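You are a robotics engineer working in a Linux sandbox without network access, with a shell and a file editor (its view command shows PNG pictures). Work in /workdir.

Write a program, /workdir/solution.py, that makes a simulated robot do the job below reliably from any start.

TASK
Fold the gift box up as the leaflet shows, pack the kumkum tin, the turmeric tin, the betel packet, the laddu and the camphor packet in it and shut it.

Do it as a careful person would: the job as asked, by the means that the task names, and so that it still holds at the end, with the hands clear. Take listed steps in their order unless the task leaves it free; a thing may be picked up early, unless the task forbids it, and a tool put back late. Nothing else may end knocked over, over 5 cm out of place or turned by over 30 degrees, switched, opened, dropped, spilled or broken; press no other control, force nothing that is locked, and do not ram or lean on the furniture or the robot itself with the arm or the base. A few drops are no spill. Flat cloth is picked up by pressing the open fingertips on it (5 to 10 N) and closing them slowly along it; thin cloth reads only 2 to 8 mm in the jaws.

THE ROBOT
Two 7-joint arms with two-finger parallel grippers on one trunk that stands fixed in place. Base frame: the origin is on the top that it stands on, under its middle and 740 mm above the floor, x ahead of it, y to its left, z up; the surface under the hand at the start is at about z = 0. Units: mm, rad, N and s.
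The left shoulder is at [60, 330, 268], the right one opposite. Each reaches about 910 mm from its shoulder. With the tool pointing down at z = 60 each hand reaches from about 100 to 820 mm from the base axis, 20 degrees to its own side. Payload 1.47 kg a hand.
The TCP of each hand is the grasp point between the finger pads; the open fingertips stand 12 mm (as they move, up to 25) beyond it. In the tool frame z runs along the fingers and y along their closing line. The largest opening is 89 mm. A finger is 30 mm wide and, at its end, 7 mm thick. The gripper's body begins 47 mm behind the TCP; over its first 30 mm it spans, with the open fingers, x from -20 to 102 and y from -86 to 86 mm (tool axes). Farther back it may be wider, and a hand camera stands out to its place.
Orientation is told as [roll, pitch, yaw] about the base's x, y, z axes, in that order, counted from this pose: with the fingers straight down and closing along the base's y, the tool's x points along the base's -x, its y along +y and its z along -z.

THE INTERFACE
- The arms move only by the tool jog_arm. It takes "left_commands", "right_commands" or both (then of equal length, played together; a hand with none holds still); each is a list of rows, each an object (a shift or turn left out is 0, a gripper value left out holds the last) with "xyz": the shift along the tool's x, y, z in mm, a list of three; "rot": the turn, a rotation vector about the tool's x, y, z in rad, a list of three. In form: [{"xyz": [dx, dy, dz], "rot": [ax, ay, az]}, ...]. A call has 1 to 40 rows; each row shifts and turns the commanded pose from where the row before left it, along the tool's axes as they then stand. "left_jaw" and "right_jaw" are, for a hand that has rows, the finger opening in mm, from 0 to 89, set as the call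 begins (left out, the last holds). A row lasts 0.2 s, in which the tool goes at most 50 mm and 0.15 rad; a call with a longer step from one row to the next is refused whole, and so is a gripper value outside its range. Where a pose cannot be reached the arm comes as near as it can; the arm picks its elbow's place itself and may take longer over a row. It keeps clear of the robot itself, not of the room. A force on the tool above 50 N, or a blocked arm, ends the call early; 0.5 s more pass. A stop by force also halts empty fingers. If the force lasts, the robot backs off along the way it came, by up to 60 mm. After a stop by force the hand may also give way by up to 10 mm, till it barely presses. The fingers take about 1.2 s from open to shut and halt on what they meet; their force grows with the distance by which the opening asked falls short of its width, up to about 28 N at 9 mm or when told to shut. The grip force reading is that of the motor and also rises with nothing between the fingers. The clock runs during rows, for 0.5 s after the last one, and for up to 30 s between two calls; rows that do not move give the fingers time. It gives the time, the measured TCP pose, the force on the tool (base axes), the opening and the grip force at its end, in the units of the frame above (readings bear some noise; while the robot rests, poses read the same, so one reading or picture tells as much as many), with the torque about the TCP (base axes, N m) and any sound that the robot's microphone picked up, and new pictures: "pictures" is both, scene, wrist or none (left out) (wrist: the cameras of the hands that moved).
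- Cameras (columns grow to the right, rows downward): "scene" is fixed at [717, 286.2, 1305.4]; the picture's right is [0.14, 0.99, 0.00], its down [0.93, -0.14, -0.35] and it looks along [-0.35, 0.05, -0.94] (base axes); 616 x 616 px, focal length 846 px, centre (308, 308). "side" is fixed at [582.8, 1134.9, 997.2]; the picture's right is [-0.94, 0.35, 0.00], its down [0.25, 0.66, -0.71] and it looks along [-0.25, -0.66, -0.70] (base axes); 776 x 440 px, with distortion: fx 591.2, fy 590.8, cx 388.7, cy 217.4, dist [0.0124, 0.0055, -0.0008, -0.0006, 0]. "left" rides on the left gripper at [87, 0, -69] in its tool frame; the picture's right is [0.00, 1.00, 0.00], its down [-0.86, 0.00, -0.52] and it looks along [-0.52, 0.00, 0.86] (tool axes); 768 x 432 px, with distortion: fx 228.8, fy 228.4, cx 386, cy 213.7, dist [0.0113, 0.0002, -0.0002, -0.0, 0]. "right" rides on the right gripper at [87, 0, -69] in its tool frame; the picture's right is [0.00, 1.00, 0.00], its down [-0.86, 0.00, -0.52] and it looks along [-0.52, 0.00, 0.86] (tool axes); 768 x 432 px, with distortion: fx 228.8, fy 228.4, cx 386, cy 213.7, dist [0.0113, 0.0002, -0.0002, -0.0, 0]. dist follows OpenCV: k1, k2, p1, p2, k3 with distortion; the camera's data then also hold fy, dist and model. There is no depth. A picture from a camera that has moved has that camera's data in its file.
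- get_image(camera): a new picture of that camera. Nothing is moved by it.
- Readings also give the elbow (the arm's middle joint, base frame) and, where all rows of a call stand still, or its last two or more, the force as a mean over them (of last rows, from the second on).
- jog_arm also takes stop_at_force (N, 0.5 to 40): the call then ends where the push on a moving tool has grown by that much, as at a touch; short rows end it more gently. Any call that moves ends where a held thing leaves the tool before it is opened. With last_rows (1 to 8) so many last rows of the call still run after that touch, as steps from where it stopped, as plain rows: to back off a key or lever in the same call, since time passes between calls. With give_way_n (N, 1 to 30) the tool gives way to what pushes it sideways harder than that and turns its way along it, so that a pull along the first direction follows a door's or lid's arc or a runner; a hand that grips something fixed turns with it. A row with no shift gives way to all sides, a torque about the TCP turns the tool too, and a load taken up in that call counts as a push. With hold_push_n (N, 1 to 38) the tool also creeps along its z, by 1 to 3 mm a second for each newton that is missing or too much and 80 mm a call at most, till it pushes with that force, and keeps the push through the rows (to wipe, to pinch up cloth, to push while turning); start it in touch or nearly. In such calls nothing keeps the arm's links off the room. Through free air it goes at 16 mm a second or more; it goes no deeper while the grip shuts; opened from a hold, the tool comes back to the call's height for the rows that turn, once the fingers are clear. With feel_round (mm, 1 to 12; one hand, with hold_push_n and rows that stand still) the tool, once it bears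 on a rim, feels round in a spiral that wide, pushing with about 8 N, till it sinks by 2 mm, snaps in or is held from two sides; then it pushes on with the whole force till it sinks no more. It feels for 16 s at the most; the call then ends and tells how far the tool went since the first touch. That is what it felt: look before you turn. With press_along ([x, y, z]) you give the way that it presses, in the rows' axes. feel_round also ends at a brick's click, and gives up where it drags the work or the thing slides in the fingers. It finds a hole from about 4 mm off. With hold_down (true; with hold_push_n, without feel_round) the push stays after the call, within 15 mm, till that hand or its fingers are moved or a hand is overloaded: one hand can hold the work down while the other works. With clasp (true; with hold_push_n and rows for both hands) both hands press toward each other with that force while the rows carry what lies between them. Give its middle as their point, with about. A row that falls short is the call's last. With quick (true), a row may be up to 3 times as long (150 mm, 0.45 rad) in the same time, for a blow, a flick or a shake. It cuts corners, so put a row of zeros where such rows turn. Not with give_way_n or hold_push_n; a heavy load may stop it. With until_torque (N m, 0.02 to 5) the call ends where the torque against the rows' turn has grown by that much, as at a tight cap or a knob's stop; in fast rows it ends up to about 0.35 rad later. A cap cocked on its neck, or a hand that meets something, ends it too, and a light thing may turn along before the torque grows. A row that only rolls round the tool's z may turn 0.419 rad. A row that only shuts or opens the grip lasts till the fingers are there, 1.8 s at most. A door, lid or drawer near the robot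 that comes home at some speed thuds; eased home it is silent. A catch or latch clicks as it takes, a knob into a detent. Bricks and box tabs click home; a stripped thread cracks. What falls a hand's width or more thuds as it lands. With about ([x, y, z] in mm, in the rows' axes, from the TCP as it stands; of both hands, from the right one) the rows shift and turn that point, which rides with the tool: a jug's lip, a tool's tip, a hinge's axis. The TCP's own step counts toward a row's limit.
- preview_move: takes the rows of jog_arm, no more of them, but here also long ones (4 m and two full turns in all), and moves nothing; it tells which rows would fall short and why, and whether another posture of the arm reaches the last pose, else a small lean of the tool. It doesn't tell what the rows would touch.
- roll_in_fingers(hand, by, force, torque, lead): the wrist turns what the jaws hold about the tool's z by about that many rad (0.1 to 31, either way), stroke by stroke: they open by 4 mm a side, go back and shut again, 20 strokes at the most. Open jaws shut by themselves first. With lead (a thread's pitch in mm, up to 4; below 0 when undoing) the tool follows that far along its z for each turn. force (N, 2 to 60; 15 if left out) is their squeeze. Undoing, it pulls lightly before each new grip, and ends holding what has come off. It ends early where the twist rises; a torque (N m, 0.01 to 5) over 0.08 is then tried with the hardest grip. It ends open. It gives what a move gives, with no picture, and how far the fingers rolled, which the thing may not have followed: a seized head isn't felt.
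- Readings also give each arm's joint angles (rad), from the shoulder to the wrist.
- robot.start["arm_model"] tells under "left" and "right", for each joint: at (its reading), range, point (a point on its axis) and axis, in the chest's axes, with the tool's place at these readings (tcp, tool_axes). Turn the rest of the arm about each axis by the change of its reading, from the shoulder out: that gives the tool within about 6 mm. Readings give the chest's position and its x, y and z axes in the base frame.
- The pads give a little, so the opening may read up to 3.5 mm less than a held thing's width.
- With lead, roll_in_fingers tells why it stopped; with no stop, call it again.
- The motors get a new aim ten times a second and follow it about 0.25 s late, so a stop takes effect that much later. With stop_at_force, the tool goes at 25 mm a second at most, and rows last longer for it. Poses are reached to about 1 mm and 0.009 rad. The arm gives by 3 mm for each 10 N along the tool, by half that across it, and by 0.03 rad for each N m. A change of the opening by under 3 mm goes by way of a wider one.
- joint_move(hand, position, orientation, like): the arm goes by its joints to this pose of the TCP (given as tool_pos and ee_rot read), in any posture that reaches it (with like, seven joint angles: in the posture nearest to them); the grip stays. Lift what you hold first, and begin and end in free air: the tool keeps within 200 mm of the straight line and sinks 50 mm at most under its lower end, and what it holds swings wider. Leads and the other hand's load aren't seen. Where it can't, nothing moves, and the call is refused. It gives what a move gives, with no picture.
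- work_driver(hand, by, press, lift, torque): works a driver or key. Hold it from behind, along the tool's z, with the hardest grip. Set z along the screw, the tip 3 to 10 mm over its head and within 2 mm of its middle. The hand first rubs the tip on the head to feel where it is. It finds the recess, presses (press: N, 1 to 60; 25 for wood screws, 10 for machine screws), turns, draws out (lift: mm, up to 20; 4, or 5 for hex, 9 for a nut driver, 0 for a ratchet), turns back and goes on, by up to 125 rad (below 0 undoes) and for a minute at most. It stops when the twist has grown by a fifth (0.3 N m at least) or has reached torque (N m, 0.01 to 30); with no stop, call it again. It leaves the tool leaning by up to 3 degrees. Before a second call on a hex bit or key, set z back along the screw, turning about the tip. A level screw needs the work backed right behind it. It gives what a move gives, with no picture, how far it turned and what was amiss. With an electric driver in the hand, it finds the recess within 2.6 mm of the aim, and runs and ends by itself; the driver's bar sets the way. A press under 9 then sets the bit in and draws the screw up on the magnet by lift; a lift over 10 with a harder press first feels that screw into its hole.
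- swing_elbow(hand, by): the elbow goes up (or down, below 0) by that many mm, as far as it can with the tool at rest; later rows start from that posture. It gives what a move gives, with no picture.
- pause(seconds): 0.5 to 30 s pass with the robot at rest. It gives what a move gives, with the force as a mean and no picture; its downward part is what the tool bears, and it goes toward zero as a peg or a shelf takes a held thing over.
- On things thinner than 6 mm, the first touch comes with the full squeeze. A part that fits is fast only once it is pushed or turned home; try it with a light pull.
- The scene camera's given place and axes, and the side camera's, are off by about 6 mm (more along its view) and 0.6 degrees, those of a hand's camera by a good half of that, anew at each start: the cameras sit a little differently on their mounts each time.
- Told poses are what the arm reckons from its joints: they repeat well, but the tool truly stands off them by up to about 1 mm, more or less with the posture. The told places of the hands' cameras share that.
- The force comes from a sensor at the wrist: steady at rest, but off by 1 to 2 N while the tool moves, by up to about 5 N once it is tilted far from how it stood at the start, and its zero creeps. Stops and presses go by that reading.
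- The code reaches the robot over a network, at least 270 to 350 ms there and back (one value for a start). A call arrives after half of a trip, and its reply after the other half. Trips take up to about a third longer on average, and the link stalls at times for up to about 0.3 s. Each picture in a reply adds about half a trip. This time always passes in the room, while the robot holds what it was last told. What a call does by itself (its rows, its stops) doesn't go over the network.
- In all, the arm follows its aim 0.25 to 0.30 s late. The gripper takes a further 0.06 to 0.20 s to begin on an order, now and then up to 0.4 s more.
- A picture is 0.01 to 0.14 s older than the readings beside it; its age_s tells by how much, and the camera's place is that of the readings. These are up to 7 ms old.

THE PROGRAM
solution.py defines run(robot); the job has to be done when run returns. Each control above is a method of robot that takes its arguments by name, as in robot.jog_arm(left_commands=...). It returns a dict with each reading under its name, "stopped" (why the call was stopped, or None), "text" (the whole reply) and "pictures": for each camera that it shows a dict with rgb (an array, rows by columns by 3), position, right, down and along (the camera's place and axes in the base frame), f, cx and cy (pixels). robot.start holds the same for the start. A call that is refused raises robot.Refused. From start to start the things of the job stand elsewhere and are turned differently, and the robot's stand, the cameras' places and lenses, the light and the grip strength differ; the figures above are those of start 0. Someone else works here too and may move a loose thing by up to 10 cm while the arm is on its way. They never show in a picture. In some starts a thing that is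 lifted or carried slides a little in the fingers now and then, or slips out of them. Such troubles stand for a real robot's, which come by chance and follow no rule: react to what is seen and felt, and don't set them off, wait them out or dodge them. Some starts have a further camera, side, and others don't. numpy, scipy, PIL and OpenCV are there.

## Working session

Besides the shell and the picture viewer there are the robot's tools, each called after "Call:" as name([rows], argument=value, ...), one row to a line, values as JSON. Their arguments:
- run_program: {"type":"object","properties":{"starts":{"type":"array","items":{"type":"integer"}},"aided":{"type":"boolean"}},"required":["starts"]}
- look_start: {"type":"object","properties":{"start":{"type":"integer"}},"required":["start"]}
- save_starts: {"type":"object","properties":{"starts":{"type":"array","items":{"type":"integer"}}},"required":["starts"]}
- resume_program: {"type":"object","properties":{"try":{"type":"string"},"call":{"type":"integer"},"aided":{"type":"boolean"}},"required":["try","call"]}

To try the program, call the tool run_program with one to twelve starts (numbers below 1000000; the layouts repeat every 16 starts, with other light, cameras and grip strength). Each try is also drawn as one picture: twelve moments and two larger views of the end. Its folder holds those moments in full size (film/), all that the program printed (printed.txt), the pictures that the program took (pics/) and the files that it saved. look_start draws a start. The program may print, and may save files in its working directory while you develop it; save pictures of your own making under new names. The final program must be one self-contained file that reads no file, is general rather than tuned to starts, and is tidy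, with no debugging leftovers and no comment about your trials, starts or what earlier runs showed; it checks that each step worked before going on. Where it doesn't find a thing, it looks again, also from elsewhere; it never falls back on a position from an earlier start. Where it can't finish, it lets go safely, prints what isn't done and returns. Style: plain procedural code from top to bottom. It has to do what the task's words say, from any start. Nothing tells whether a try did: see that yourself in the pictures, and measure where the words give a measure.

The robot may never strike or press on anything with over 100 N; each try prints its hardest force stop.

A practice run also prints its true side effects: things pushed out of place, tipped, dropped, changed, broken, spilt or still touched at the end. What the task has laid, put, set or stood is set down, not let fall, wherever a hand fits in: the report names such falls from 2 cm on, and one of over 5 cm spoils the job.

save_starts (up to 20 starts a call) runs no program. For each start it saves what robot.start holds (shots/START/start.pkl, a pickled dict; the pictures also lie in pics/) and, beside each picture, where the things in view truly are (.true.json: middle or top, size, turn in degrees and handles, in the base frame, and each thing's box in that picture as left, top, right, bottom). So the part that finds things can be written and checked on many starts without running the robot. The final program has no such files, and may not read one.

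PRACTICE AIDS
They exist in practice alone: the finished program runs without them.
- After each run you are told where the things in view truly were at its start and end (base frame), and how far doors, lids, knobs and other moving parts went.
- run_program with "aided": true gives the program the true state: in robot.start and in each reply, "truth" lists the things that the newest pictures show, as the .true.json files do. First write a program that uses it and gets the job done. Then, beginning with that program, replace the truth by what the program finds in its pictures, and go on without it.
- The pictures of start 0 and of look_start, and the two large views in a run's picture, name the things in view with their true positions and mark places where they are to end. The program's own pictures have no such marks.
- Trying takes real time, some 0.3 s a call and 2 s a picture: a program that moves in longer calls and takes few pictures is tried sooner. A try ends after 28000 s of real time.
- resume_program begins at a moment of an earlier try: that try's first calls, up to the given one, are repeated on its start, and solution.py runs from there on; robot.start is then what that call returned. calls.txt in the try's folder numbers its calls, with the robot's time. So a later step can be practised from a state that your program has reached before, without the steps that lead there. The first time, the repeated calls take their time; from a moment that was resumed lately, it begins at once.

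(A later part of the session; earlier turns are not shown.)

```bash
cd /workdir; cat src/f_look.py src/g_fold.py
```

```text
# ---------------------------------------------------------------- keeping track of things

CERTAIN, SURE, UNSURE = 0.85, 0.72, 0.55  # how far the edges seen agree with the box as fitted


def locate(pictures, doubt):
    """The best fit of the box: where it was, else near there, else anywhere. Hinges in doubt may stand at any listed angle."""
    doubt = {name: angles for name, angles in doubt.items() if name not in job.settled}
    weights = [evidence(picture) for picture in pictures]

    def cover(spot, folds):
        return sum((outlines(picture, spot, folds) * weight).sum() for picture, weight in zip(pictures, weights))

    def fitted(spot, folds):
        folds = dict(folds)
        for name, angles in doubt.items():
            folds[name] = max(angles, key=lambda angle: cover(spot, {**folds, name: angle}) - 4 * abs(angle - job.folds[name]))
        return fit_box(pictures, spot, folds)

    def best():
        return max(fits, key=lambda fit: fit.hits * fit.share, default=None)

    guesses = [job.folds] + [{**job.folds, **{name: angles[int(part * len(angles))] for name, angles in doubt.items()}}
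                             for part in (0.75, 0.24, 0.5) if doubt]
    fits = [] if job.spot is None else [fitted(job.spot, job.folds)]
    for folds in guesses:
        if fits and best().share < CERTAIN:
            fits.append(fitted(search_box(pictures, folds, job.spot), folds))
    if fits and doubt:
        fits.append(fitted(best().spot, best().folds))
    for folds in guesses:
        if not (fits and best().share >= SURE) and (spot := search_box(pictures, folds)) is not None:
            corners = np.concatenate(panel_corners(folds))
            ends = Y * (corners[:, 1].min() + corners[:, 1].max())
            fits += [fitted(spot, folds), fitted(np.append(carried(placed(spot), [ends])[0, :2], spot[2] + 180), folds)]
    return best()


def note_box(fit):
    if fit.share < UNSURE:
        raise Stuck("the box cannot be made out")
    job.spot, job.folds = fit.spot, {**fit.folds, **job.settled}


def look(*hands, doubt={}):
    """Looks at the box from above and from these hands, and notes its spot and its folds."""
    note_box(locate([take(name) for name in ("scene", *hands)], doubt))


def overlook(hand, point):
    """Takes a hand to a high place from which it sees a point, and tells whether there is one."""
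    offset = point - BASE[hand]
    views = np.array([unpolar(hand, (np.clip(np.linalg.norm(offset) - short, 250, 600), heading(offset), 260 + HAND_LENGTH, 0, 0, roll))
                      for short in (0, 80, 160, 240) for roll in (0, 60, -60, 120, -120)])
    view = views[np.minimum(leeway(hand, views), ROOMY).argmax()]
    if leeway(hand, view) < ENOUGH:
        return False
    make_room(hand, [view])
    travel(hand, view)
    return True


def take_stock(doubt):
    """Looks at the box with all cameras, and from other places too as long as it is not clear."""
    fits = []
    for hand in (None, *HANDS):
        if hand is None or overlook(hand, placed(job.spot)[:3, 3]):
            fits.append(locate([take(name) for name in CAMERAS], doubt))
            if fits[-1].share >= SURE:
                break
    note_box(max(fits, key=lambda fit: fit.share))


def box_in_place(hand):
    """Looks at the box from a hand, and tells whether it is still where it was."""
    before = job.spot
    look(hand)
    return np.linalg.norm(job.spot[:2] - before[:2]) < 15 and abs(wrap(job.spot[2] - before[2])) < 5


def settle(folds):
    """Notes hinges as finished; from now on they are taken to stand at these angles."""
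    job.settled.update(folds)
    job.folds.update(folds)


def try_camera(hand):
    """Learns how a hand's camera sits on its mount, by looking at the box with the hand rolled both ways."""
    home, pictures = job.aims[hand], [take(hand)]
    values = polar(hand, home)
    for side in BOTH:
        for roll in (90, 70, 50, 30):
            pose = turn(Z, side * roll, home[:3, 3]) @ home
            if abs(values[5] + side * roll) < 165 and leeway(hand, sweep(hand, home, pose)).min() > ENOUGH:
                swing(hand, pose)
                pictures.append(take(hand))
                break
    swing(hand, home)
    fit = locate([*pictures, take("scene")], {})
    note_box(fit)
    if fit.share >= SURE:
        job.mounts, job.mount_weight = fit.mounts, fit.mount_weight
        job.untried_cameras.remove(hand)


def survey():
    """Finds the leaflet, the board and the blank, looking about with both hands till all three are clear."""
    pictures = [prepared(name, job.robot.start["pictures"][name]) for name in CAMERAS]
    for roll in (0, 110, -110, None):
        (leaflet, leaflet_score), (board, board_score), fit = find_leaflet(pictures), find_board(pictures), locate(pictures, {})
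        if roll is None or (leaflet_score > 1.2 and board_score > 1.2 and fit and fit.share > SURE):
            break
        for hand in sorted(HANDS, key=lambda hand: SIGN[hand] * job.aims[hand][1, 3]):
            with suppress(Stuck):
                rise(hand, height=PARKING_HEIGHT)
                swing(hand, unpolar(hand, (345, -35 * SIGN[hand], PARKING_HEIGHT + HAND_LENGTH, 0, 0, roll * SIGN[hand])))
            pictures.append(take(hand))
        pictures.append(take("scene"))
    if leaflet is None or board is None or fit is None:
        raise Stuck("the leaflet, the board or the box cannot be found")
    job.spot = fit.spot
    map_room(pictures, leaflet, board, job.spot)


# ---------------------------------------------------------------- taking hold of the box and moving it

def on_side(s, y, facing, out, z, opening=CARD, lean=0, flank=0):
    """A pose at side s, so far out from its hinge, the hand leaning over the floor."""
    return aim((s * (SIDE_X + out), y, z), (0, facing), opening, lean, (-s, 0), flank)


def on_front(x, facing, out=-3.5, z=20, opening=10, lean=0, flank=0):
    """A pose at the front wall, so far out from its hinge, the hand leaning over the floor."""
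    return aim((x, -WALL_Y - out, z), (facing, 0), opening, lean, (0, 1), flank)


def pinch(hand, poses, what, least=0.5, most=7, pace=5, rest=3):
    """Shuts the jaws while going through poses, and checks that they hold what they should."""
    work(hand, poses, jaw=0, pace=pace, rest=rest)
    if not least < reading(hand, "grip_width") < most:
        jog(hand, [], rest=3)
    if not least < reading(hand, "grip_width") < most:
        raise Stuck(f"the {hand} hand missed {what}")


def let_go(hand, opening=40):
    jog(hand, [], jaw=opening, rest=2)
    rise(hand)


def pinch_side(hand, s, facing, z=18):
    """Takes a side deep between the fingers, which stands it upright."""
    reach = WALL_H * cos(job.folds["side", s])
    opening, low = max(reach + 30, 42), np.interp(reach, (10, 45), (z, 9))
    work(hand, [raised(on_side(s, 0, facing, reach / 2 + 2, 0), 75)], jaw=opening)
    work(hand, [on_side(s, 0, facing, reach / 2 + 2, low, opening)], pace=30)
    pinch(hand, [on_side(s, 0, facing, 0, low + 1), on_side(s, 0, facing, 0, z)], "a side")
    job.folds["side", s] = max(job.folds["side", s], 50)


def pinch_front(hand, x, facing, out=-3.5, opening=40, z=20):
    """Takes the finished front wall between the fingers, which also draws the box under them."""
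    work(hand, [raised(on_front(x, facing, out), 75)], jaw=opening)
    work(hand, [on_front(x, facing, out, z)], pace=30)
    pinch(hand, [on_front(x, facing, z=z)], "the front wall", 6, 13, pace=3)


def press_down(hand, pose, force, above=75):
    """Sets the fingertips down at a pose and leaves them pressing with about that force."""
    work(hand, [raised(shift(5 * Z) @ pose, above), shift(5 * Z) @ pose])
    if not touch_down(hand, 13):
        raise Stuck(f"the {hand} hand found nothing to press on")
    for _ in range(6):
        lack = force - reading(hand, "contact_force")[2]
        if lack < 3:
            return
        jog(hand, [shift(-Z * min(6, lack / 2.2)) @ job.aims[hand]], pace=3, rest=1)
    raise Stuck(f"the {hand} hand could not press firmly")


def leave_front(hand):
    """Lets go of the front wall and presses its top home, as each pinch works the tabs a little out of their slots."""
    x, facing = aim_in_box(hand)[0, 3], np.sign(aim_in_box(hand)[0, 0])
    jog(hand, [], jaw=36, rest=2)
    work(hand, [on_front(x, facing, z=72, opening=36)])
    jog(hand, [], jaw=0, rest=1)
    press_down(hand, on_front(x, facing, -4.5, 56, 0), 33, above=0)
    rise(hand)


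def box_grips():
    """The ways to take hold of the box as it now is; the flat blank can only be drawn along under the fingertips."""
    grips = []
    for hand in HANDS:
        for facing in BOTH:
            grips += [way(hand, [on_side(s, 0, facing, 0, 18)], at="side", s=s, facing=facing, turns=True)
                      for s in BOTH if job.folds["side", s] >= HALF_UP]
            if "front" in job.settled:
                grips.append(way(hand, [on_front(0, facing)], at="front", facing=facing, turns=True))
    return grips or [way(hand, [aim((x, y, CARD), facing)], dislike=np.hypot(x, y) / 20, at="floor", turns=False)
                     for hand in HANDS for x, y in ((0, 0), (60, 35), (-60, 35), (0, 130)) for facing in ((1, 0), (-1, 0), (0, 1), (0, -1))]


def move_box(grip, route, lift):
    """Takes the box by a grip and slides it along the route, or carries it at a height."""
    hand, z, manner = grip.hand, 29 if job.packed else 18, dict(pace=25, holding=True)
    if grip.at == "side":
        pinch_side(hand, grip.s, grip.facing, z)
    elif grip.at == "front":
        pinch_front(hand, 0, grip.facing, z=z)
    else:
        jog(hand, [], jaw=0, rest=1)
        press_down(hand, grip.keys[hand][0], 15)
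        manner = dict(pace=6)
    hold = aim_in_box(hand)
    path = [job.aims[hand], *(shift(lift * Z) @ placed(spot) @ hold for spot in (job.spot, *route[1:])), placed(route[-1]) @ hold]
    try:
        jog(hand, path, **manner)
    except Stuck:
        if lift:
            jog(hand, path[nearest(path, job.aims[hand])::-1], pace=25)
        raise
    job.spot = route[-1]
    if grip.at == "front":
        leave_front(hand)
    else:
        let_go(hand, 0 if grip.at == "floor" else 36)
    look(hand)


def approach(choice, onward=()):
    """Brings a way's hand above the box for a close look, and tells whether the box is where it was."""
    keys, job.way = placed(job.spot) @ choice.keys[choice.hand], choice
    make_room(choice.hand, np.array([*keys, *onward]))
    travel(choice.hand, keys[0])
    if choice.hand in job.untried_cameras:
        try_camera(choice.hand)
    return box_in_place(choice.hand)


def prepare(ways, later=()):
    """Moves the box till one of the ways has room, and gives that way with its hand above the box."""
    for _ in range(10):
        choice, room = best_way(ways)
        grip = None
        if room < ENOUGH:
            grips, lift = box_grips(), 0
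            grip, route, reached = plan_move(ways, later, grips, lift)
            if reached < 0 and not job.packed and grips[0].turns:
                carry = plan_move(ways, later, grips, CARRY_HEIGHT)
                if carry[2] > reached + 10:
                    (grip, route, reached), lift = carry, CARRY_HEIGHT
        if grip:
            if approach(grip, shift(lift * Z) @ placed(route) @ grip.keys[grip.hand][0]):
                move_box(grip, route, lift)
        elif room < TOO_TIGHT:
            break
        elif approach(choice):
            return choice
    raise Stuck("there is no room to work on the box")


# ---------------------------------------------------------------- the sides and their ears

HALF_UP, STANDING = 42, 73  # angles of a side
SIDE_DOUBT = {("side", s): range(0, 97, 6) for s in BOTH}


def astride(s, y, facing, opening, lean=0):
    """An open hand with one fingertip at a side's hinge and the other on the table at its edge, then turned up with the side."""
    return turn(-s * Y, lean, (s * SIDE_X, 0, CARD / 2)) @ on_side(s, y, facing, 26, CARD / 2, opening, -np.degrees(3.4 / opening))


def lift_ways(sides):
    return [way(hand, [astride(s, y, facing, 64), on_side(s, y, facing, 45, 0), astride(s, y, facing, 52, 42),
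                       on_side(s, y, facing, 22, 38, 12, 40), on_side(s, y, facing, 0, 110)],
                rests=[(s * 150, y)], lifts=(*sorted((s * 100, s * 153)), -118, 118), dislike=abs(y) / 5, s=s, y=y, facing=facing)
            for hand in HANDS for s in sides for facing in BOTH for y in (0, 25, -25)]


def prise_side(choice):
    """One finger bears down on the hinge and the other grips the side's edge; leaning over, the hand takes the side along."""
    hand, place = choice.hand, (choice.s, choice.y, choice.facing)
    jog(hand, [], jaw=64, rest=1)
    press_down(hand, astride(*place, 64), 19, above=25)
    sink = shift(Z * (aim_in_box(hand) - astride(*place, 64))[2, 3])
    work(hand, [sink @ astride(*place, 54)], jaw=45, rest=2)
    work(hand, [sink @ astride(*place, 52, lean) for lean in range(2, 43, 2)], rest=8)
    work(hand, [astride(*place, 70, 42), shift(15 * Z) @ astride(*place, 70, 30), shift(40 * Z) @ astride(*place, 70)], jaw=70, pace=8)
    job.folds["side", choice.s] = 15
    look(hand)


def gather_side(choice):
    """Shuts the fingers over a side that is off the table, so that it rises between them; tells whether it did."""
    def over_side(out, z, opening):
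        return on_side(choice.s, choice.y, choice.facing, out, z, opening)

    hand, opening = choice.hand, WALL_H + 12
    jog(hand, [], jaw=opening, rest=1)
    press_down(hand, over_side(25, CARD, opening), 11, above=40)
    level = aim_in_box(hand)[2, 3] - over_side(25, 0, opening)[2, 3]
    work(hand, [over_side(28, level + 2, 52)], jaw=0, rest=2)
    work(hand, [over_side(38, 15, 12)], pace=5)
    return 1 < reading(hand, "grip_width") < 30


def lift_side(choice):
    """Works a side off the table and bends it half up."""
    hand, s = choice.hand, choice.s
    before = job.folds["side", s]
    for _ in range(2):
        for _ in range(2):
            if job.folds["side", s] < 9:
                prise_side(choice)
        if gather_side(choice):
            break
        let_go(hand, 89)
        look(hand)
        job.folds["side", s] = min(job.folds["side", s], 8)
    else:
        raise Stuck("a side would not come off the table")
    gap = reading(hand, "grip_width")
    tips, slope = carried(in_box(hand), [Z * fingertip(gap)])[0], 0.3
    for _ in range(20):
        slope = np.arcsin(np.clip((tips[2] + gap * np.tan(slope) - CARD) / WALL_H, 0, 0.8))
    hinge, hold = (tips[0] + s * (gap / 2 - WALL_H * np.cos(slope)) * (gap > 7), 0, CARD / 2), aim_in_box(hand)
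    work(hand, [turn(-s * Y, angle, hinge) @ hold for angle in range(8, 41, 8)], rest=5)
    jog(hand, [], jaw=70, rest=2)
    clear = on_side(s, choice.y, choice.facing, 25, 60, 70)
    work(hand, [clear, raised(clear, travel_height())])
    job.folds["side", s] = 48
    look(hand, doubt=SIDE_DOUBT)
    if job.folds["side", s] < min(before + 15, HALF_UP):
        raise Stuck("a side sank back")


def crease_path(s, facing, z, leans):
    """A hand that holds a side at height z as it leans the side inward."""
    return [turn(-s * Y, lean, (s * SIDE_X, 0, CARD / 2)) @ on_side(s, 0, facing, 0, z) for lean in leans]


def flatten_path(s, facing, angles):
    """A leaning, slightly open hand as its outer fingertip presses a side down to these angles."""
    return [on_side(s, 0, facing, 39 * cos(angle) + 1.5 * sin(angle), 1.5 + 39 * sin(angle) - 1.5 * cos(angle), 11, 44, -5.5)
            for angle in angles]


def crease_ways(sides):
    return [way(hand, [on_side(s, 0, facing, 20, 10), *crease_path(s, facing, 38, (0, 22, 44)), *flatten_path(s, facing, [162])], s=s, facing=facing)
            for hand in HANDS for s in sides for facing in BOTH]


def crease_side(choice):
    """Bends a side far past upright, so that it springs back to square."""
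    hand, s, facing, leans = choice.hand, choice.s, choice.facing, np.linspace(0, 44, 7)
    pinch_side(hand, s, facing)
    work(hand, crease_path(s, facing, 18, leans[:-1]), rest=3, holding=True)
    work(hand, crease_path(s, facing, 18, leans[-3::-1]))
    work(hand, [on_side(s, 0, facing, 4, 18)], jaw=40, rest=2)
    work(hand, [on_side(s, 0, facing, 4, 38, 40)])
    pinch(hand, crease_path(s, facing, 38, [0]), "a side", pace=2)
    work(hand, crease_path(s, facing, 38, leans), holding=True)
    work(hand, flatten_path(s, facing, [134]), jaw=11, rest=2)
    work(hand, flatten_path(s, facing, np.linspace(134, 162, 6)), rest=15)
    work(hand, [*flatten_path(s, facing, (148, 134)), *crease_path(s, facing, 38, leans[::-1])])
    let_go(hand, 30)
    job.folds.update({("side", s): 82, ("ear", s, 1): -7, ("ear", s, -1): -7})
    look(hand, doubt=SIDE_DOUBT)
    if job.folds["side", s] < STANDING:
        raise Stuck("a side does not stand up")
    settle({("side", s): 83})


def ear_path(s, t, facing, angles):
    hinge = (s * SIDE_X, t * 61, 0)
    return [turn(Z, s * t * angle, hinge) @ on_side(s, t * 97, facing, 0, 27) for angle in angles]


def ear_ways(ears):
    return [way(hand, ear_path(s, t, facing, (0, 30, 60, 90, 125, 155)), s=s, t=t, facing=facing)
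            for hand in HANDS for _, s, t in ears for facing in BOTH]


def fold_ear(choice):
    """Rolls an ear in and well past square, bearing down a little so that the box does not spin with it."""
    hand, s, t = choice.hand, choice.s, choice.t
    hinge, start = (s * SIDE_X, t * 61, 0), ear_path(s, t, choice.facing, [0])[0]
    beside = shift(X * s * 12) @ start
    work(hand, [raised(beside, 75)], jaw=70)
    work(hand, [beside], pace=30)
    pinch(hand, [start], "an ear", pace=3)
    work(hand, [turn(t * X, 2, hinge) @ pose for pose in ear_path(s, t, choice.facing, np.linspace(0, 155, 20))], rest=15, holding=True)
    work(hand, ear_path(s, t, choice.facing, np.linspace(148, 90, 8)))
    let_go(hand, 30)
    box = placed(job.spot) @ turn(Z, s * t * 7, hinge)
    job.spot, job.folds["ear", s, t] = np.array([*box[:2, 3], heading(box[:3, 0])]), 83
    look(hand, doubt={("ear", s, t): (0, 30, 83)})
    if job.folds["ear", s, t] < 60:
        raise Stuck("an ear did not stay in")
    settle({("ear", s, t): 85})
```

```bash
cd /workdir; cat src/h_walls.py src/i_pack.py
```

```text
# ---------------------------------------------------------------- the front wall

FRONT_REACH = 109  # from the front hinge to the free edge of the inner wall
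FRONT_DOUBT = {"front": range(0, 91, 6), "top": range(0, 91, 15), "inner": range(0, 91, 15)}


def tip_forward_path(s, facing):
    """With its camera to the front, the hand starts out leaning back."""
    grip = turn(X, 22 * min(facing, 0), (0, -38, 14)) @ on_side(s, -38, facing, 0, 14)
    return [turn(X, angle, (0, -WALL_Y, 0)) @ grip for angle in np.linspace(0, 50, 8)]


def tip_forward_ways():
    return [way(hand, tip_forward_path(s, facing)[::7], rests=[(-60, -140), (60, -140)], lifts=(-140, 140, -171, END_Y), s=s, facing=facing)
            for hand in HANDS for s in BOTH for facing in BOTH]


def tip_forward(choice):
    """Tips the box over its front hinge, so that the front panels are left standing off the table."""
    hand, path = choice.hand, tip_forward_path(choice.s, choice.facing)
    work(hand, [raised(path[0], 75)], jaw=44)
    work(hand, path[:1], pace=30)
    pinch(hand, [], "a side")
    work(hand, path[1:], rest=10, holding=True)
    work(hand, path[-2::-1])
    let_go(hand)
    job.folds["front"] = 24
    look(hand, doubt={"front": range(0, 41, 4)})
    if job.folds["front"] < 16:
        raise Stuck("the front wall lies flat again")


def over_wall(x, z):
    return aim((x, -WALL_Y + 5, z), (0, 1))


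def front_ways():
    ways = []
    for s in BOTH:
        x = 60 * s
        roller = [on_front(x, s, 125, 22, 0), on_front(x, s, 7, 100, 0), on_front(x, s, -24, 20, 0, 12), on_front(x, s, -16, 56, 44, -42)]
        prop = aim((-35 * s, 35, CARD), (0, 1), 44)
        ways += [way(hand, [*roller, on_front(x, s, z=8), on_front(x, s, z=75)], [prop] * 4 + [over_wall(-66 * s, 57)] * 2,
                     lifts=(-100, 100, -171, 0), s=s, prop=prop) for hand in HANDS]
    return ways


def roll_front(hand, s):
    """With one closed hand, raises the front wall and rolls its top and the inner wall over into the box."""
    def corner(out, z, lean=0, flank=7):
        return on_front(60 * s, s, out, z, 0, lean, flank)

    def at_edge(angle):
        below = 24 - 12 * (angle - 24) / 66
        return corner(FRONT_REACH * cos(angle) + 1.5 * sin(angle), 1.5 + FRONT_REACH * sin(angle) - below)

    def over_top(angle):
        return corner(-7 * (angle - 90) / 90 + 39 * cos(angle) + 1.5 * sin(angle), 52.5 + 42.5 * sin(angle) - 1.5 * cos(angle))

    start = np.clip(job.folds["front"], 19, 60)
    outside = shift(-20 * Y) @ at_edge(start)
    work(hand, [raised(outside, 110)], jaw=0)
    work(hand, [outside], pace=20)
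    work(hand, [at_edge(start)], pace=2, stop_at_force=2)
    work(hand, [at_edge(angle) for angle in np.linspace(start + 5, 90, 13)] + [over_top(angle) for angle in range(100, 171, 10)])
    work(hand, [corner(-6 - 36 * cos(angle), 55 - 36 * sin(angle), 0.27 * max(angle - 30, 0), -7) for angle in range(0, 76, 15)], pace=6, rest=5)
    work(hand, [corner(-35, 30), corner(-40, 125)], pace=20)
    job.folds.update(front=49, top=50, inner=30)


def squeeze_front(hand, s):
    """Gathers the sprung front wall and inner wall between the fingers and presses them together."""
    def outer_pad(out, z, opening, lean=0):
        return on_front(60 * s, s, out, z, opening, lean, -opening / 2)

    slant = -np.interp(job.folds["top"] + job.folds["inner"], (62, 76), (52, 42))  # takes the inner finger over the inner wall's edge
    work(hand, [raised(outer_pad(44, 0, 80), 125)], jaw=80)
    work(hand, [outer_pad(44, 29, 80)])
    work(hand, [outer_pad(51 * cos(angle) + 1.5, 29 + 51 * (sin(angle) - sin(51)), 80) for angle in np.linspace(51, 90, 7)], pace=8)
    work(hand, [outer_pad(0, 42, 80, lean) for lean in np.linspace(-7, slant, 7)], rest=1)
    for opening in (62, 44):
        work(hand, [outer_pad(0, 43.5, opening, slant)], jaw=opening, rest=1)
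    if reading(hand, "grip_width") > 50:
        raise Stuck("the inner wall is not bent far enough")
    upright = ((0, 42, -42), (0, 42, -34), (1, 42, -27), (1.5, 42, -20), (3, 38, -17), (4, 34, -14), (7, 31, -9), (11, 29, -4), (17, 25, 0))
    work(hand, [outer_pad(out, z, 44, lean) for out, z, lean in upright], pace=4, rest=1)
    work(hand, [outer_pad(5, 22, 26)], jaw=26, pace=3, rest=1)
    work(hand, [outer_pad(3, 9, 26)], pace=4, rest=1)
    work(hand, [outer_pad(1.5, 8, 12)], jaw=0, pace=4, rest=30)
    if reading(hand, "grip_width") > 11:
        jog(hand, [], rest=30)
    if not 6 < reading(hand, "grip_width") < 12:
        raise Stuck("the inner wall does not lie against the front wall")


def click_front(hand, s):
    """One hand presses the wall top down while the other eases its pinch, so that the tabs slide into their slots."""
    prop = OTHER[hand]
    work(prop, [raised(aim_in_box(prop), 80)])
    work(prop, [over_wall(-66 * s, 80)], jaw=0, rest=2)
    press_down(prop, over_wall(-66 * s, 57), 35)
    for pinches in (3, 2, 1, 0):
        for opening in (4, 7.2):
            jog(hand, [], jaw=opening, rest=3)
        work(hand, [on_front(60 * s, s, -5, 8, 26)], jaw=26, rest=2)
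        if job.clicks >= 2 or pinches == 0:
            break
        work(hand, [on_front(60 * s, s, -4.5, 8, 12)], jaw=0, rest=20)
    work(hand, [on_front(60 * s, s, z=75), on_front(100 * s, s, z=110)])
    rise(prop)
    if job.clicks < 2:
        raise Stuck("the tabs did not click")


def fold_front(choice):
    """One hand pins the floor down while the other folds the double front wall."""
    hand, prop, s = choice.hand, OTHER[choice.hand], choice.s
    travel(hand, placed(job.spot) @ choice.keys[hand][0])
    travel(prop, placed(job.spot) @ choice.prop, jaw=44)
    press_down(prop, choice.prop, 28)
    look(hand)
    if job.folds["top"] + job.folds["inner"] < 50:
        roll_front(hand, s)
        look(hand)
    squeeze_front(hand, s)
    job.folds.update(front=90, top=72, inner=107)
    click_front(hand, s)
    settle({"front": 90, "top": 84, "inner": 95, ("side", 1): 90, ("side", -1): 90, ("ear", 1, -1): 90, ("ear", -1, -1): 90})
    look(hand)


# ---------------------------------------------------------------- the back wall, the lid's wings and its flap

LID_REACH, FLAP_REACH = FLAP_Y - WALL_Y, END_Y - WALL_Y  # from the back hinge to the flap's hinge and to its edge
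LID_DOUBT = {"back": range(10, 71, 5)}
FLAP_DOUBT = LID_DOUBT | {"flap": (0, 30, 58, 80)}


def tip_back_path(s):
    return [turn(-X, angle, (0, WALL_Y, 0)) @ on_front(50 * s, s) for angle in np.linspace(0, 55, 8)]


def tip_back_ways():
    return [way(hand, tip_back_path(s)[::7], rests=[(-60, 200), (60, 200)], lifts=(-140, 140, -WALL_Y, END_Y), s=s)
            for hand in HANDS for s in BOTH]


def tip_back(choice):
    """Tips the tray over its back hinge, so that the lid is left standing off the table."""
    hand, path = choice.hand, tip_back_path(choice.s)
    pinch_front(hand, 50 * choice.s, choice.s)
    work(hand, path[1:], rest=5, holding=True)
    work(hand, path[-2::-1])
    leave_front(hand)
    job.folds["back"] = 15
    look(hand, doubt={"back": range(0, 31, 3)})
    if job.folds["back"] < 9:
        raise Stuck("the back wall lies flat again")


def on_flap(s, depth=55):
    """The grip on the upright lid, so deep below the flap's edge."""
    return aim((58 * s, WALL_Y, FLAP_REACH + 1.5 - depth), (s, 0), CARD)


def at_flap_edge(s, angle, gap=-1, below=None):
    """An open hand with its rear finger behind the flap's edge, when the lid stands at this angle."""
    below = below or np.interp(angle, (20, 60), (30, 20))
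    return aim((58 * s, WALL_Y + FLAP_REACH * cos(angle) + gap - 25, 1.5 + FLAP_REACH * sin(angle) - below), (s, 0), 50)


def raising_keys(s):
    """The hand on the tray, at side s, and the other hand as it raises the lid."""
    return [(on_front(50 * s, s), at_flap_edge(-s, angle, 12)) for angle in (np.clip(job.folds["back"], 12, 45), 50, 102)]


def raise_lid(hand, s, depth):
    """One hand holds the tray; the other catches the flap's edge, swings the back wall and lid upright and takes hold of them."""
    holder, start = OTHER[hand], np.clip(job.folds["back"], 12, 45)
    pinch_front(hand, 50 * s, s)
    travel(holder, placed(job.spot) @ at_flap_edge(-s, start, 12), jaw=50)
    work(holder, [at_flap_edge(-s, start, 12)], pace=30)
    work(holder, [at_flap_edge(-s, angle) for angle in np.linspace(start, 98, 16)], rest=3)
    job.folds.update(back=90)
    work(holder, [at_flap_edge(-s, 90, 0, 22), at_flap_edge(-s, 90, 0, depth - 3)])
    pinch(holder, [on_flap(-s, depth)], "the lid")


def on_wing(s, sideways, out, ahead, z=122):
    """A closed hand beside wing s of the upright lid, its camera to the side or to the front."""
    point = (s * (WING_X + out), WALL_Y - ahead, z)
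    return aim(point, (s, 0), 0, 34.4, (0, -1)) if sideways else aim(point, (0, -1), 0, 19, (0.28 * s, -0.17))


def wing_path(s, sideways, angles):
    across, along = (15, 6) if sideways else (7, 15)
    radii = np.interp(angles, (0, 60, 90, 125), (31, 33, 26, 33))
    return [on_wing(s, sideways, radius * cos(angle) + 1.5 * sin(angle) + across,
                    radius * sin(angle) - 1.5 * cos(angle) + along * np.interp(angle, (70, 110), (-1, 1)))
            for angle, radius in zip(angles, radii)]


def behind_wing(s, sideways):
    return shift((2 * s, 26 if sideways else 16, 0)) @ wing_path(s, sideways, [0])[0]


def wing_ways(wings):
    """On its way between the tray and the wing, the hand keeps more or less wide of the arm that holds the lid."""
    ways = []
    for s, sideways, wide in lattice(wings, (0, 1), (30, 100)).astype(int):
        detour = [on_front((50 + out) * s, s, 3, z) for out, z in ((0, 75), (wide, 130), (wide, 265))]
        descent = [shift(z * Z) @ behind_wing(s, sideways) for z in (140, 70, 0)]
        pairs = raising_keys(s) + [(pose, on_flap(-s)) for pose in (*detour[1:], *descent, *wing_path(s, sideways, [170]))]
        ways += [way(hand, *zip(*pairs), lifts=(-140, 140, 0, END_Y), s=s, sideways=sideways, detour=detour) for hand in HANDS]
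    return ways


def fold_wing(choice):
    """While the other hand holds the lid upright, this one sweeps a wing round to the front and well past square."""
    hand, holder, s, sideways = choice.hand, OTHER[choice.hand], choice.s, choice.sideways
    raise_lid(hand, s, 55)
    jog(hand, [], jaw=36, rest=2)
    work(hand, choice.detour)
    travel(hand, placed(job.spot) @ behind_wing(s, sideways), jaw=0)
    work(hand, [behind_wing(s, sideways)])
    work(hand, wing_path(s, sideways, [*np.linspace(0, 90, 7), *np.linspace(100, 170, 6)]), rest=16)
    work(hand, [*wing_path(s, sideways, [120]), on_wing(s, sideways, 35, 45), on_wing(s, sideways, 40, 70, 250)])
    travel(hand, placed(job.spot) @ choice.detour[2], jaw=50)
    work(hand, choice.detour[1:2])
    pinch_front(hand, 50 * s, s, 8, 50)
    jog(holder, [], jaw=50, rest=3)
    work(holder, [*(at_flap_edge(-s, angle) for angle in np.linspace(80, 44, 6)), at_flap_edge(-s, 42, 14)])
    job.folds.update({"back": 38, ("wing", s): 97})
    rise(holder)
    leave_front(hand)
    look(hand, holder, doubt=LID_DOUBT | {("wing", s): (0, 45, 97)})
    if job.folds["wing", s] < 70:
        raise Stuck("a wing of the lid did not stay in")
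    settle({("wing", s): 93})


def flap_path(s, moves):
    """The flap, held near its hinge, as the lid is laid back to each angle and the hand leans forward."""
    hinge = np.array([0, WALL_Y, LID_REACH + 1.5])
    return [shift(LID_REACH * np.array([0, cos(angle), sin(angle) - 1])) @ turn(X, lean, hinge) @ on_flap(s, 33) for angle, lean in moves]


def flap_ways():
    return [way(hand, *zip(*raising_keys(s), (on_front(50 * s, s), *flap_path(-s, [(22, 48)]))), lifts=(-140, 140, 0, END_Y), s=s)
            for hand in HANDS for s in BOTH]


def fold_flap(choice):
    """Holds the flap upright and lays the lid back under it, so that it is bent well past square."""
    hand, holder, s = choice.hand, OTHER[choice.hand], choice.s
    raise_lid(hand, s, 33)
    work(holder, flap_path(-s, [*np.linspace((90, 0), (25, 15), 8), *np.linspace((25, 15), (22, 48), 5)]), rest=7, holding=True)
    work(holder, flap_path(-s, np.linspace((22, 48), (45, 15), 6)))
    jog(holder, [], jaw=30, rest=2)
    jog(holder, [job.aims[holder] @ shift(-60 * Z)])
    job.folds.update(back=37, lid=4, flap=58)
    rise(holder)
    leave_front(hand)
    look(hand, holder, doubt=FLAP_DOUBT)
    if job.folds["flap"] < 35:
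        raise Stuck("the lid's flap did not stay in")


# ---------------------------------------------------------------- packing the gifts

SEEN = 0.5  # the score from which a gift counts as seen
GRIP_HEIGHT, OVER_WALLS = 4, 70  # of the fingertips: above a gift's foot, and above the table while carrying


def spot_gift(pictures, gift, near, reach):
    """Notes where the pictures show a gift, and tells whether they do."""
    spot, score = find_gift(pictures, gift, near, reach)
    job.gifts.pop(gift, None)
    if score > SEEN:
        job.gifts[gift] = spot
    return score > SEEN


def seek(gift):
    """Looks for the gifts from above the board, then from other places, till this one is seen."""
    board, box = job.board[:3, 3], placed(job.spot)[:3, 3]
    for hand, part in [(hand, part) for part in (0, 1, 0.5) for hand in sorted(HANDS, key=lambda hand: np.linalg.norm(BASE[hand] - board))]:
        if not overlook(hand, board + part * (box - board)):
            continue
        pictures = [take("scene"), take(hand)]
        spot, score = find_board(pictures)
        if score > 1.2:
            note_board(spot)
        for other in GIFTS:
            if other not in job.packed:
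                spot_gift(pictures, other, job.board[:3, 3], 130)
        if gift in job.gifts or spot_gift(pictures, gift, (board + box) / 2, np.linalg.norm(board - box) / 2 + 250):
            return
    raise Stuck(f"the {gift} cannot be found")


def finger_room(poses, opening, gift):
    """The gap that a hand keeps from the box and the other gifts as it comes down to each pose."""
    points = [box_rims(np.array([*job.spot, *(job.folds[name] for name in HINGES)]))[0]]
    points += [carried(gift_poses(spot[None])[0], gift_outline(other) + 18 * Z) for other, spot in job.gifts.items() if other != gift]
    points = np.concatenate(points)
    points = points[(points[:, 2] > 10) & (np.linalg.norm(points[:, :2] - job.gifts[gift][:2], axis=1) < 200)]
    fingers = [(x, s * (opening / 2 + 4 + max(-z, 0) / 2), z) for x in (-10, 0, 10) for s in BOTH for z in (16, 4, -8, -20)]
    balls, radii = np.concatenate([fingers, HAND_BALLS[1:4]]), np.append([5] * len(fingers), RADII[1:4])
    return np.min([(np.linalg.norm(carried(shift(z * Z) @ poses, balls)[:, :, None] - points, axis=-1) - radii[:, None]).min((1, 2), initial=99)
                   for z in (0, 25, 50)], 0)


def best_grip(hand, gift):
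    """The best grip that a hand has on a gift: its pose, the gift's measures between and along the fingers, and its leeway."""
    (length, width, _), frame = GIFTS[gift][0], gift_poses(job.gifts[gift][None])[0]
    yaws, leans = lattice(range(0, 360, 90 if "packet" in gift else 15), (0, 10, -10, 20, -20, 30, -30)).T
    spans = np.where(yaws % 180 == 90, width, length)
    poses = np.array([frame @ turn(Z, yaw) @ aim((0, 0, GRIP_HEIGHT + 13 * abs(sin(lean))), (0, 1), span, lean, (0, 1))
                      for yaw, lean, span in zip(yaws, leans, spans)])
    rooms = np.min([leeway(hand, poses), leeway(hand, shift(OVER_WALLS * Z) @ poses), ENOUGH + 2 * finger_room(poses, length + 12, gift)], 0)
    effort = np.abs(posture(hand, poses)[0][:, 6] - posture(hand, job.aims[hand])[0][6]) / 30
    best = np.argmax(np.minimum(rooms, 25) + np.minimum(rooms, ENOUGH) - 0.8 * np.abs(leans) - (length - spans) - effort)
    return SimpleNamespace(pose=poses[best], span=spans[best], depth=length + width - spans[best], room=rooms[best])


def in_place(gift, facing, span, depth):
    """The hand as it sets a gift into its place in the box, the fingers closing along the box."""
    x, front = GIFTS[gift][2]
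    return aim((x, front + depth / 2, CARD + GRIP_HEIGHT), (0, facing), span)


def pack_ways(gift):
    grips = {hand: best_grip(hand, gift) for hand in HANDS}
    best = min(max(grip.room for grip in grips.values()), ENOUGH + 10)
    return [way(hand, [in_place(gift, facing, grip.span, grip.depth)], dislike=2 * max(best - grip.room, 0), gift=gift, facing=facing)
            for hand, grip in grips.items() for facing in BOTH if grip.room > best - 20]


def reach_gift(hand, gift, end):
    """Brings the open hand down round a gift, after a close look at whether it is still there, and gives the grip."""
    grip = best_grip(hand, gift)
    for _ in range(4):
        hover = shift(OVER_WALLS * Z) @ grip.pose
        make_room(hand, [grip.pose, *sweep(hand, hover, raised(end, OVER_WALLS))])
        travel(hand, hover)
        jog(hand, [hover], jaw=grip.span + 16)
        if not spot_gift([take("scene"), take(hand)], gift, job.gifts[gift], 130):
            raise Stuck(f"the {gift} is no longer there")
        grip = best_grip(hand, gift)
        if grip.room < TOO_TIGHT:
            raise Stuck(f"the {hand} hand cannot get at the {gift}")
        offset, rotation = map(np.linalg.norm, difference(hover, shift(OVER_WALLS * Z) @ grip.pose))
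        if offset < 20 and rotation < 0.6:
            jog(hand, [shift(40 * Z) @ grip.pose], jaw=grip.span + 12, pace=20, rest=1)
            if not lower(hand, grip.pose):
                raise Stuck(f"the fingers met something above the {gift}")
            return grip
    raise Stuck(f"the {gift} does not keep still")


def lower(hand, pose, holding=False):
    """Goes down to a pose, stopping at a touch, and tells whether it came near it."""
    if jog(hand, [pose], pace=4, stop_at_force=4, holding=holding)["stopped"]:
        jog(hand, [shift(3 * Z) @ job.aims[hand]], holding=holding)
    return measured(hand)[2, 3] < pose[2, 3] + 11


def take_gently(hand, gift, span):
    """Shuts the jaws step by step till they hold a gift with the force that it bears."""
    force, opening = GIFTS[gift][1], span + 4 - GIFTS[gift][1] / 2
    while opening > span - 12 - force / 3:
        jog(hand, [], jaw=opening, rest=3)
        lack = force - reading(hand, "gripper_force")
        if lack < force / 4:
            return
        opening -= lack / 3.3
    raise Stuck(f"the {hand} hand missed the {gift}")


def holds(hand):
    return reading(hand, "gripper_force") > 1.5 and reading(hand, "grip_width") > 12


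def carry(hand, end):
    """Takes a gift to the place above a pose: just over the walls or, where the lid is in the way, over that."""
    droop = 45 * np.linalg.norm(job.aims[hand][:2, 2] - end[:2, 2])  # a gift that is righted in the air hangs lower
    for height in (OVER_WALLS + droop, travel_height()):
        path = passage(hand, raised(end, height), height)[1]
        if not within(placed(job.spot) @ shift(175 * Y), path[:, :3, 3], 200, 125).any():
            break
    jog(hand, path, pace=35, holding=True)


def set_down(hand, pose):
    """Lowers a gift till it stands, and lets go of it."""
    jog(hand, [raised(pose, OVER_WALLS - 8)], pace=20, holding=True)
    if not lower(hand, shift(9 * Z) @ pose, holding=True):
        raise Stuck("something is in the way of a gift")
    jog(hand, [shift(-2 * Z) @ pose], pace=0.8, stop_at_force=1.5, holding=True)
    if not holds(hand):
        raise Stuck("a gift slipped before it stood")
    jog(hand, [], jaw=reading(hand, "grip_width") + 8, rest=2)
    jog(hand, [shift(30 * Z) @ job.aims[hand]], pace=10)
    rise(hand)


def pack_gift(choice):
    """Takes a gift from where it is and stands it in its place in the box; failing that, back where it was."""
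    hand, gift = choice.hand, choice.gift
    grip = reach_gift(hand, gift, placed(job.spot) @ choice.keys[hand][0])
    place = in_place(gift, choice.facing, grip.span, grip.depth)
    del job.gifts[gift]
    take_gently(hand, gift, grip.span)
    try:
        carry(hand, placed(job.spot) @ place)
        if not box_in_place(hand):
            raise Stuck("the box has been moved")
        set_down(hand, placed(job.spot) @ place)
    except Stuck:
        jog(hand, [], rest=2)
        if holds(hand):
            carry(hand, grip.pose)
            set_down(hand, grip.pose)
        raise
    job.packed.append(gift)
    job.gifts[gift] = np.array([*(placed(job.spot) @ place)[:2, 3], job.spot[2] + 90 * (grip.span < grip.depth)])
```

```bash
cd /workdir; cat src/j_shut.py; cat /tmp/m1.txt /tmp/m2.txt | cut -c1-300; cat dev2/mock.py
```

```text
# ---------------------------------------------------------------- shutting the lid

SHUT_DOUBT = {"back": range(30, 91, 5), "lid": range(0, 91, 5)}


def from_behind(y, z, lean=20):
    """A closed hand whose front edge is at (y, z), leaning back."""
    return aim((0, y, z), (0, 1), 0, lean, (0, 1), -15)


def from_ahead(y, z, lean=0):
    """A closed hand whose back edge is at (y, z), leaning forward."""
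    return aim((0, y, z), (0, -1), 0, lean, (0, -1), -15)


def behind_lid(angle, gap=0):
    return from_behind(WALL_Y + LID_REACH * cos(angle) + 2 + gap - 22 * sin(20), 1.5 + LID_REACH * sin(angle) - 22 * cos(20))


def over_lid(angle, reach=52):
    """On the lid, so far from its hinge, when it is open by this angle."""
    return from_behind(WALL_Y - reach * cos(angle) + 1.5 * sin(angle), 52.5 + reach * sin(angle) + 1.5 * cos(angle), min(20, angle - 8))


def shut_ways():
    backstop = from_ahead(-66, 40, 22)
    return [way(hand, [behind_lid(42, 20), behind_lid(70), over_lid(82), over_lid(27), over_lid(15), over_lid(-4)],
                [backstop] * 4 + [from_ahead(-50, 58), from_ahead(-130, 140)], lifts=(-100, 100, 0, FLAP_Y)) for hand in HANDS]


def shut_lid(choice):
    """One hand brings the lid over and down; the other keeps the tray from sliding, then tucks the flap in."""
    hand, helper = choice.hand, OTHER[choice.hand]
    hinge = carried(panel_poses(job.folds)["lid"], [(0, FLAP_Y, CARD / 2)])[0]
    start = np.clip(np.degrees(np.arctan2(hinge[2], hinge[1] - WALL_Y)) - 2, 25, 65)
    travel(hand, placed(job.spot) @ behind_lid(start, 20), jaw=0)
    work(hand, [behind_lid(start, 20)])
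    travel(helper, placed(job.spot) @ from_ahead(-74, 40, 22), jaw=0)
    work(helper, [from_ahead(-74, 40, 22), from_ahead(-66, 40, 22)], pace=30)
    work(hand, [behind_lid(angle) for angle in np.linspace(start, 70, 6)])
    work(hand, [from_behind(WALL_Y + reach * cos(angle) + 1.5, 1.5 + reach * sin(angle)) for angle, reach in np.linspace((72, 146), (92, 110), 6)])
    work(hand, [over_lid(angle, reach) for angle, reach in np.linspace((82, 57), (62, 54), 4)])
    work(hand, [over_lid(angle) for angle in np.linspace(58, 27, 10)])
    work(helper, [from_ahead(-88, 48, 15), from_ahead(-92, 80)])
    work(helper, [from_ahead(-39 - 42 * cos(angle) - 1.5 * sin(angle), 98 - 42 * sin(angle)) for angle in (29, 36, 43, 50, 58, 66, 72, 77)], pace=4)
    work(hand, [over_lid(angle) for angle in (25, 21, 18, 15)], rest=1)
    work(helper, [from_ahead(-75, 62), from_ahead(-130, 140)])
    work(hand, [over_lid(angle) for angle in (10, 5, 0, -4)], pace=3, stop_at_force=12)
    job.folds.update(back=90, lid=90, flap=90)
    work(hand, [over_lid(12), raised(over_lid(12), travel_height())])
    look(hand, helper, doubt=SHUT_DOUBT)
    if not lid_is_down():
        raise Stuck("the lid did not stay down")


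def lid_is_down():
    return job.folds["back"] + job.folds["lid"] > 163


def on_lid(facing, z):
    return aim((0, -30, z), facing)


def press_ways():
    return [way(hand, [on_lid(facing, WALL_H)], facing=facing) for hand in HANDS for facing in ((0, 1), (0, -1), (1, 0), (-1, 0))]


def press_lid(choice):
    """Presses the front of the lid home, flush with the walls."""
    hand = choice.hand
    work(hand, [on_lid(choice.facing, 95)], jaw=0, rest=4)
    work(hand, [on_lid(choice.facing, WALL_H + 1)], pace=4, rest=10, stop_at_force=12)
    rise(hand, height=180)
    look(hand, doubt=SHUT_DOUBT)
    if job.folds["back"] + job.folds["lid"] < 168:
        raise Stuck("the lid did not stay shut")
    settle({"back": 90, "lid": 90, "flap": 90})


Traceback (most recent call last):
  File "/workdir/dev2/mock.py", line 63, in <module>
    try: do_steps()
         ~~~~~~~~^^
  File "<string>", line 1934, in do_steps
  File "<string>", line 1903, in next_step
  File "<string>", line 1652, in seek
  File "<string>", line 1019, in overlook
  File "<string>", line 804, in make_room
  File "<string>", line 516, in posture
TypeError: list indices must be integers or slices, not tuple
import sys,time,pickle,glob,json
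exec(''.join(open(f).read() for f in sorted(glob.glob('/workdir/src/*.py'))))
np.set_printoptions(precision=0,suppress=True,linewidth=200)
M=pickle.load(open('/workdir/dev/layouts.pkl','rb'))
log=[]
class Fake:
    class Refused(Exception): pass
    def __init__(s): s.P={h:job.aims[h] for h in HANDS}; s.w={h:89 for h in HANDS}; s.rows=0; s.calls=0
    def reply(s):
        r=dict(stopped=None,text='')
        for h in HANDS:
            r.update({h+'_tool_pos':s.P[h][:3,3],h+'_ee_rot':Rotation.from_matrix(s.P[h][:3,:3]@UPRIGHT).as_euler('xyz'),h+'_contact_force':np.zeros(3),h+'_grip_width':max(s.w[h],36),h+'_gripper_force':3.1*max(37-s.w[h],0)})
        return r
    def jog_arm(s,**k):
        s.calls+=1
        for h in HANDS:
            s.w[h]=k.get(h+'_jaw',s.w[h])
            for c in k.get(h+'_commands',[]):
                assert np.linalg.norm(c['xyz'])<=50 and np.linalg.norm(c['rot'])<=0.15
                T=shift(c['xyz']); T[:3,:3]=Rotation.from_rotvec(c['rot']).as_matrix(); s.P[h]=s.P[h]@T; s.rows+=1
                m=margins(h,*posture(h,s.P[h]))
                if m.min()<-5: log.append('!%s%s'%(h[0],m))
        return s.reply()
    def joint_move(s,hand,position,orientation,like):
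        s.calls+=1; s.P[hand]=shift(position); s.P[hand][:3,:3]=Rotation.from_euler('xyz',orientation).as_matrix()@UPRIGHT; return s.reply()
def take(name): return None
def look(*a,**k): pass
def find_board(p): return None,0
def find_gift(p,gift,near,reach): return G[gift],1
_approach=approach
def approach(c,onward=()):
    if hasattr(c,'gift'): return _approach(c)
    keys=placed(job.spot)@c.keys[c.hand]; job.way=c; P=np.array([*keys,*onward]); make_room(c.hand,P); travel(c.hand,keys[0])
    idle=OTHER[c.hand]; g=gap_between(posture(idle,job.aims[idle])[2],posture(c.hand,P)[2]).min(); l=leeway(idle,job.aims[idle])
    if g<30 or l<5 or job.aims[idle][2,3]>400: log.append('[P z%.0f g%.0f l%.0f]'%(job.aims[idle][2,3],g,l))
    if len(onward): job.aims[c.hand]=job.robot.P[c.hand]=raised(onward[-1],110)
    return True
def move_box(g,route,lift):
    log.append('%s(%s%s n%d>%s)'%('CARRY' if lift else 'move',g.hand[0],g.at[:2],len(route),np.array([*route[-1][:2],wrap(route[-1][2])]))); job.spot=route[-1]
    if g.at=='side': job.folds['side',g.s]=max(job.folds['side',g.s],50)
def mk(name,upd,fin):
    def f(c):
        log.append('%s:%s%.0f'%(name,c.hand[0],way_leeway(c,job.spot[None])[0])); (settle if fin else job.folds.update)(upd(c))
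        if name=='ear':
            b=placed(job.spot)@turn(Z,c.s*c.t*7,(c.s*SIDE_X,c.t*61,0)); job.spot=np.array([*b[:2,3],heading(b[:3,0])])
    return f
lift_side=mk('lift',lambda c:{('side',c.s):50},0); crease_side=mk('crease',lambda c:{('side',c.s):88},1); fold_ear=mk('ear',lambda c:{('ear',c.s,c.t):83},1)
tip_forward=mk('tipf',lambda c:{'front':24},0); fold_front=mk('FRONT',lambda c:dict(front=90,top=72,inner=107),1); tip_back=mk('tipb',lambda c:{'back':15},0)
fold_wing=mk('WING',lambda c:job.folds.update(back=38) or {('wing',c.s):93},1); fold_flap=mk('FLAP',lambda c:{'back':37,'flap':58},0); shut_lid=mk('SHUT',lambda c:{'lid':90,'back':90},0); press_lid=mk('press',lambda c:{'lid':90},1)
_pack=pack_gift
def pack_gift(c):
    g=best_grip(c.hand,c.gift); log.append('%s:%s%.0f/%.0f%s'%(c.gift[:3],c.hand[0],way_leeway(c,job.spot[None])[0],g.room,'' if g.pose[2,2]<-.999 else 'L%.0f'%np.degrees(np.arccos(-g.pose[2,2])))); _pack(c)
def free_hands(): raise Stuck('no room')
for i in map(int,sys.argv[1:]):
    m=M[i%16]; vars(job).update(pickle.load(open('/workdir/dev2/rooms.pkl','rb'))[i]); t=time.time(); log=[]; G={}
    for j in (i%16,i%16+16):
        for f in glob.glob('/workdir/shots/%d/pics/*.true.json'%j):
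            T=json.load(open(f)); T=T['things'] if isinstance(T,dict) else T
            G.update({x['name']:np.array([*x['centre'][:2],x['yaw']]) for x in T if x['name'] in GIFTS})
    job.spot,job.folds=m['box'].copy(),dict.fromkeys(HINGES,0.); job.aims={h:unpolar(h,(300,0,570,0,0,0)) for h in HANDS}
    job.settled,job.setbacks,job.way,job.gifts,job.packed,job.untried_cameras,job.clicks={},[],None,{},[],set(),0
    job.robot=Fake(); job.readings=job.robot.reply()
    try: do_steps()
    except Stuck as e: log.append('STUCK %s'%e)
    print(i,'t%.0f'%(time.time()-t),'calls',job.robot.calls,'rows',job.robot.rows,' '.join(log)[:1300],flush=True)
```

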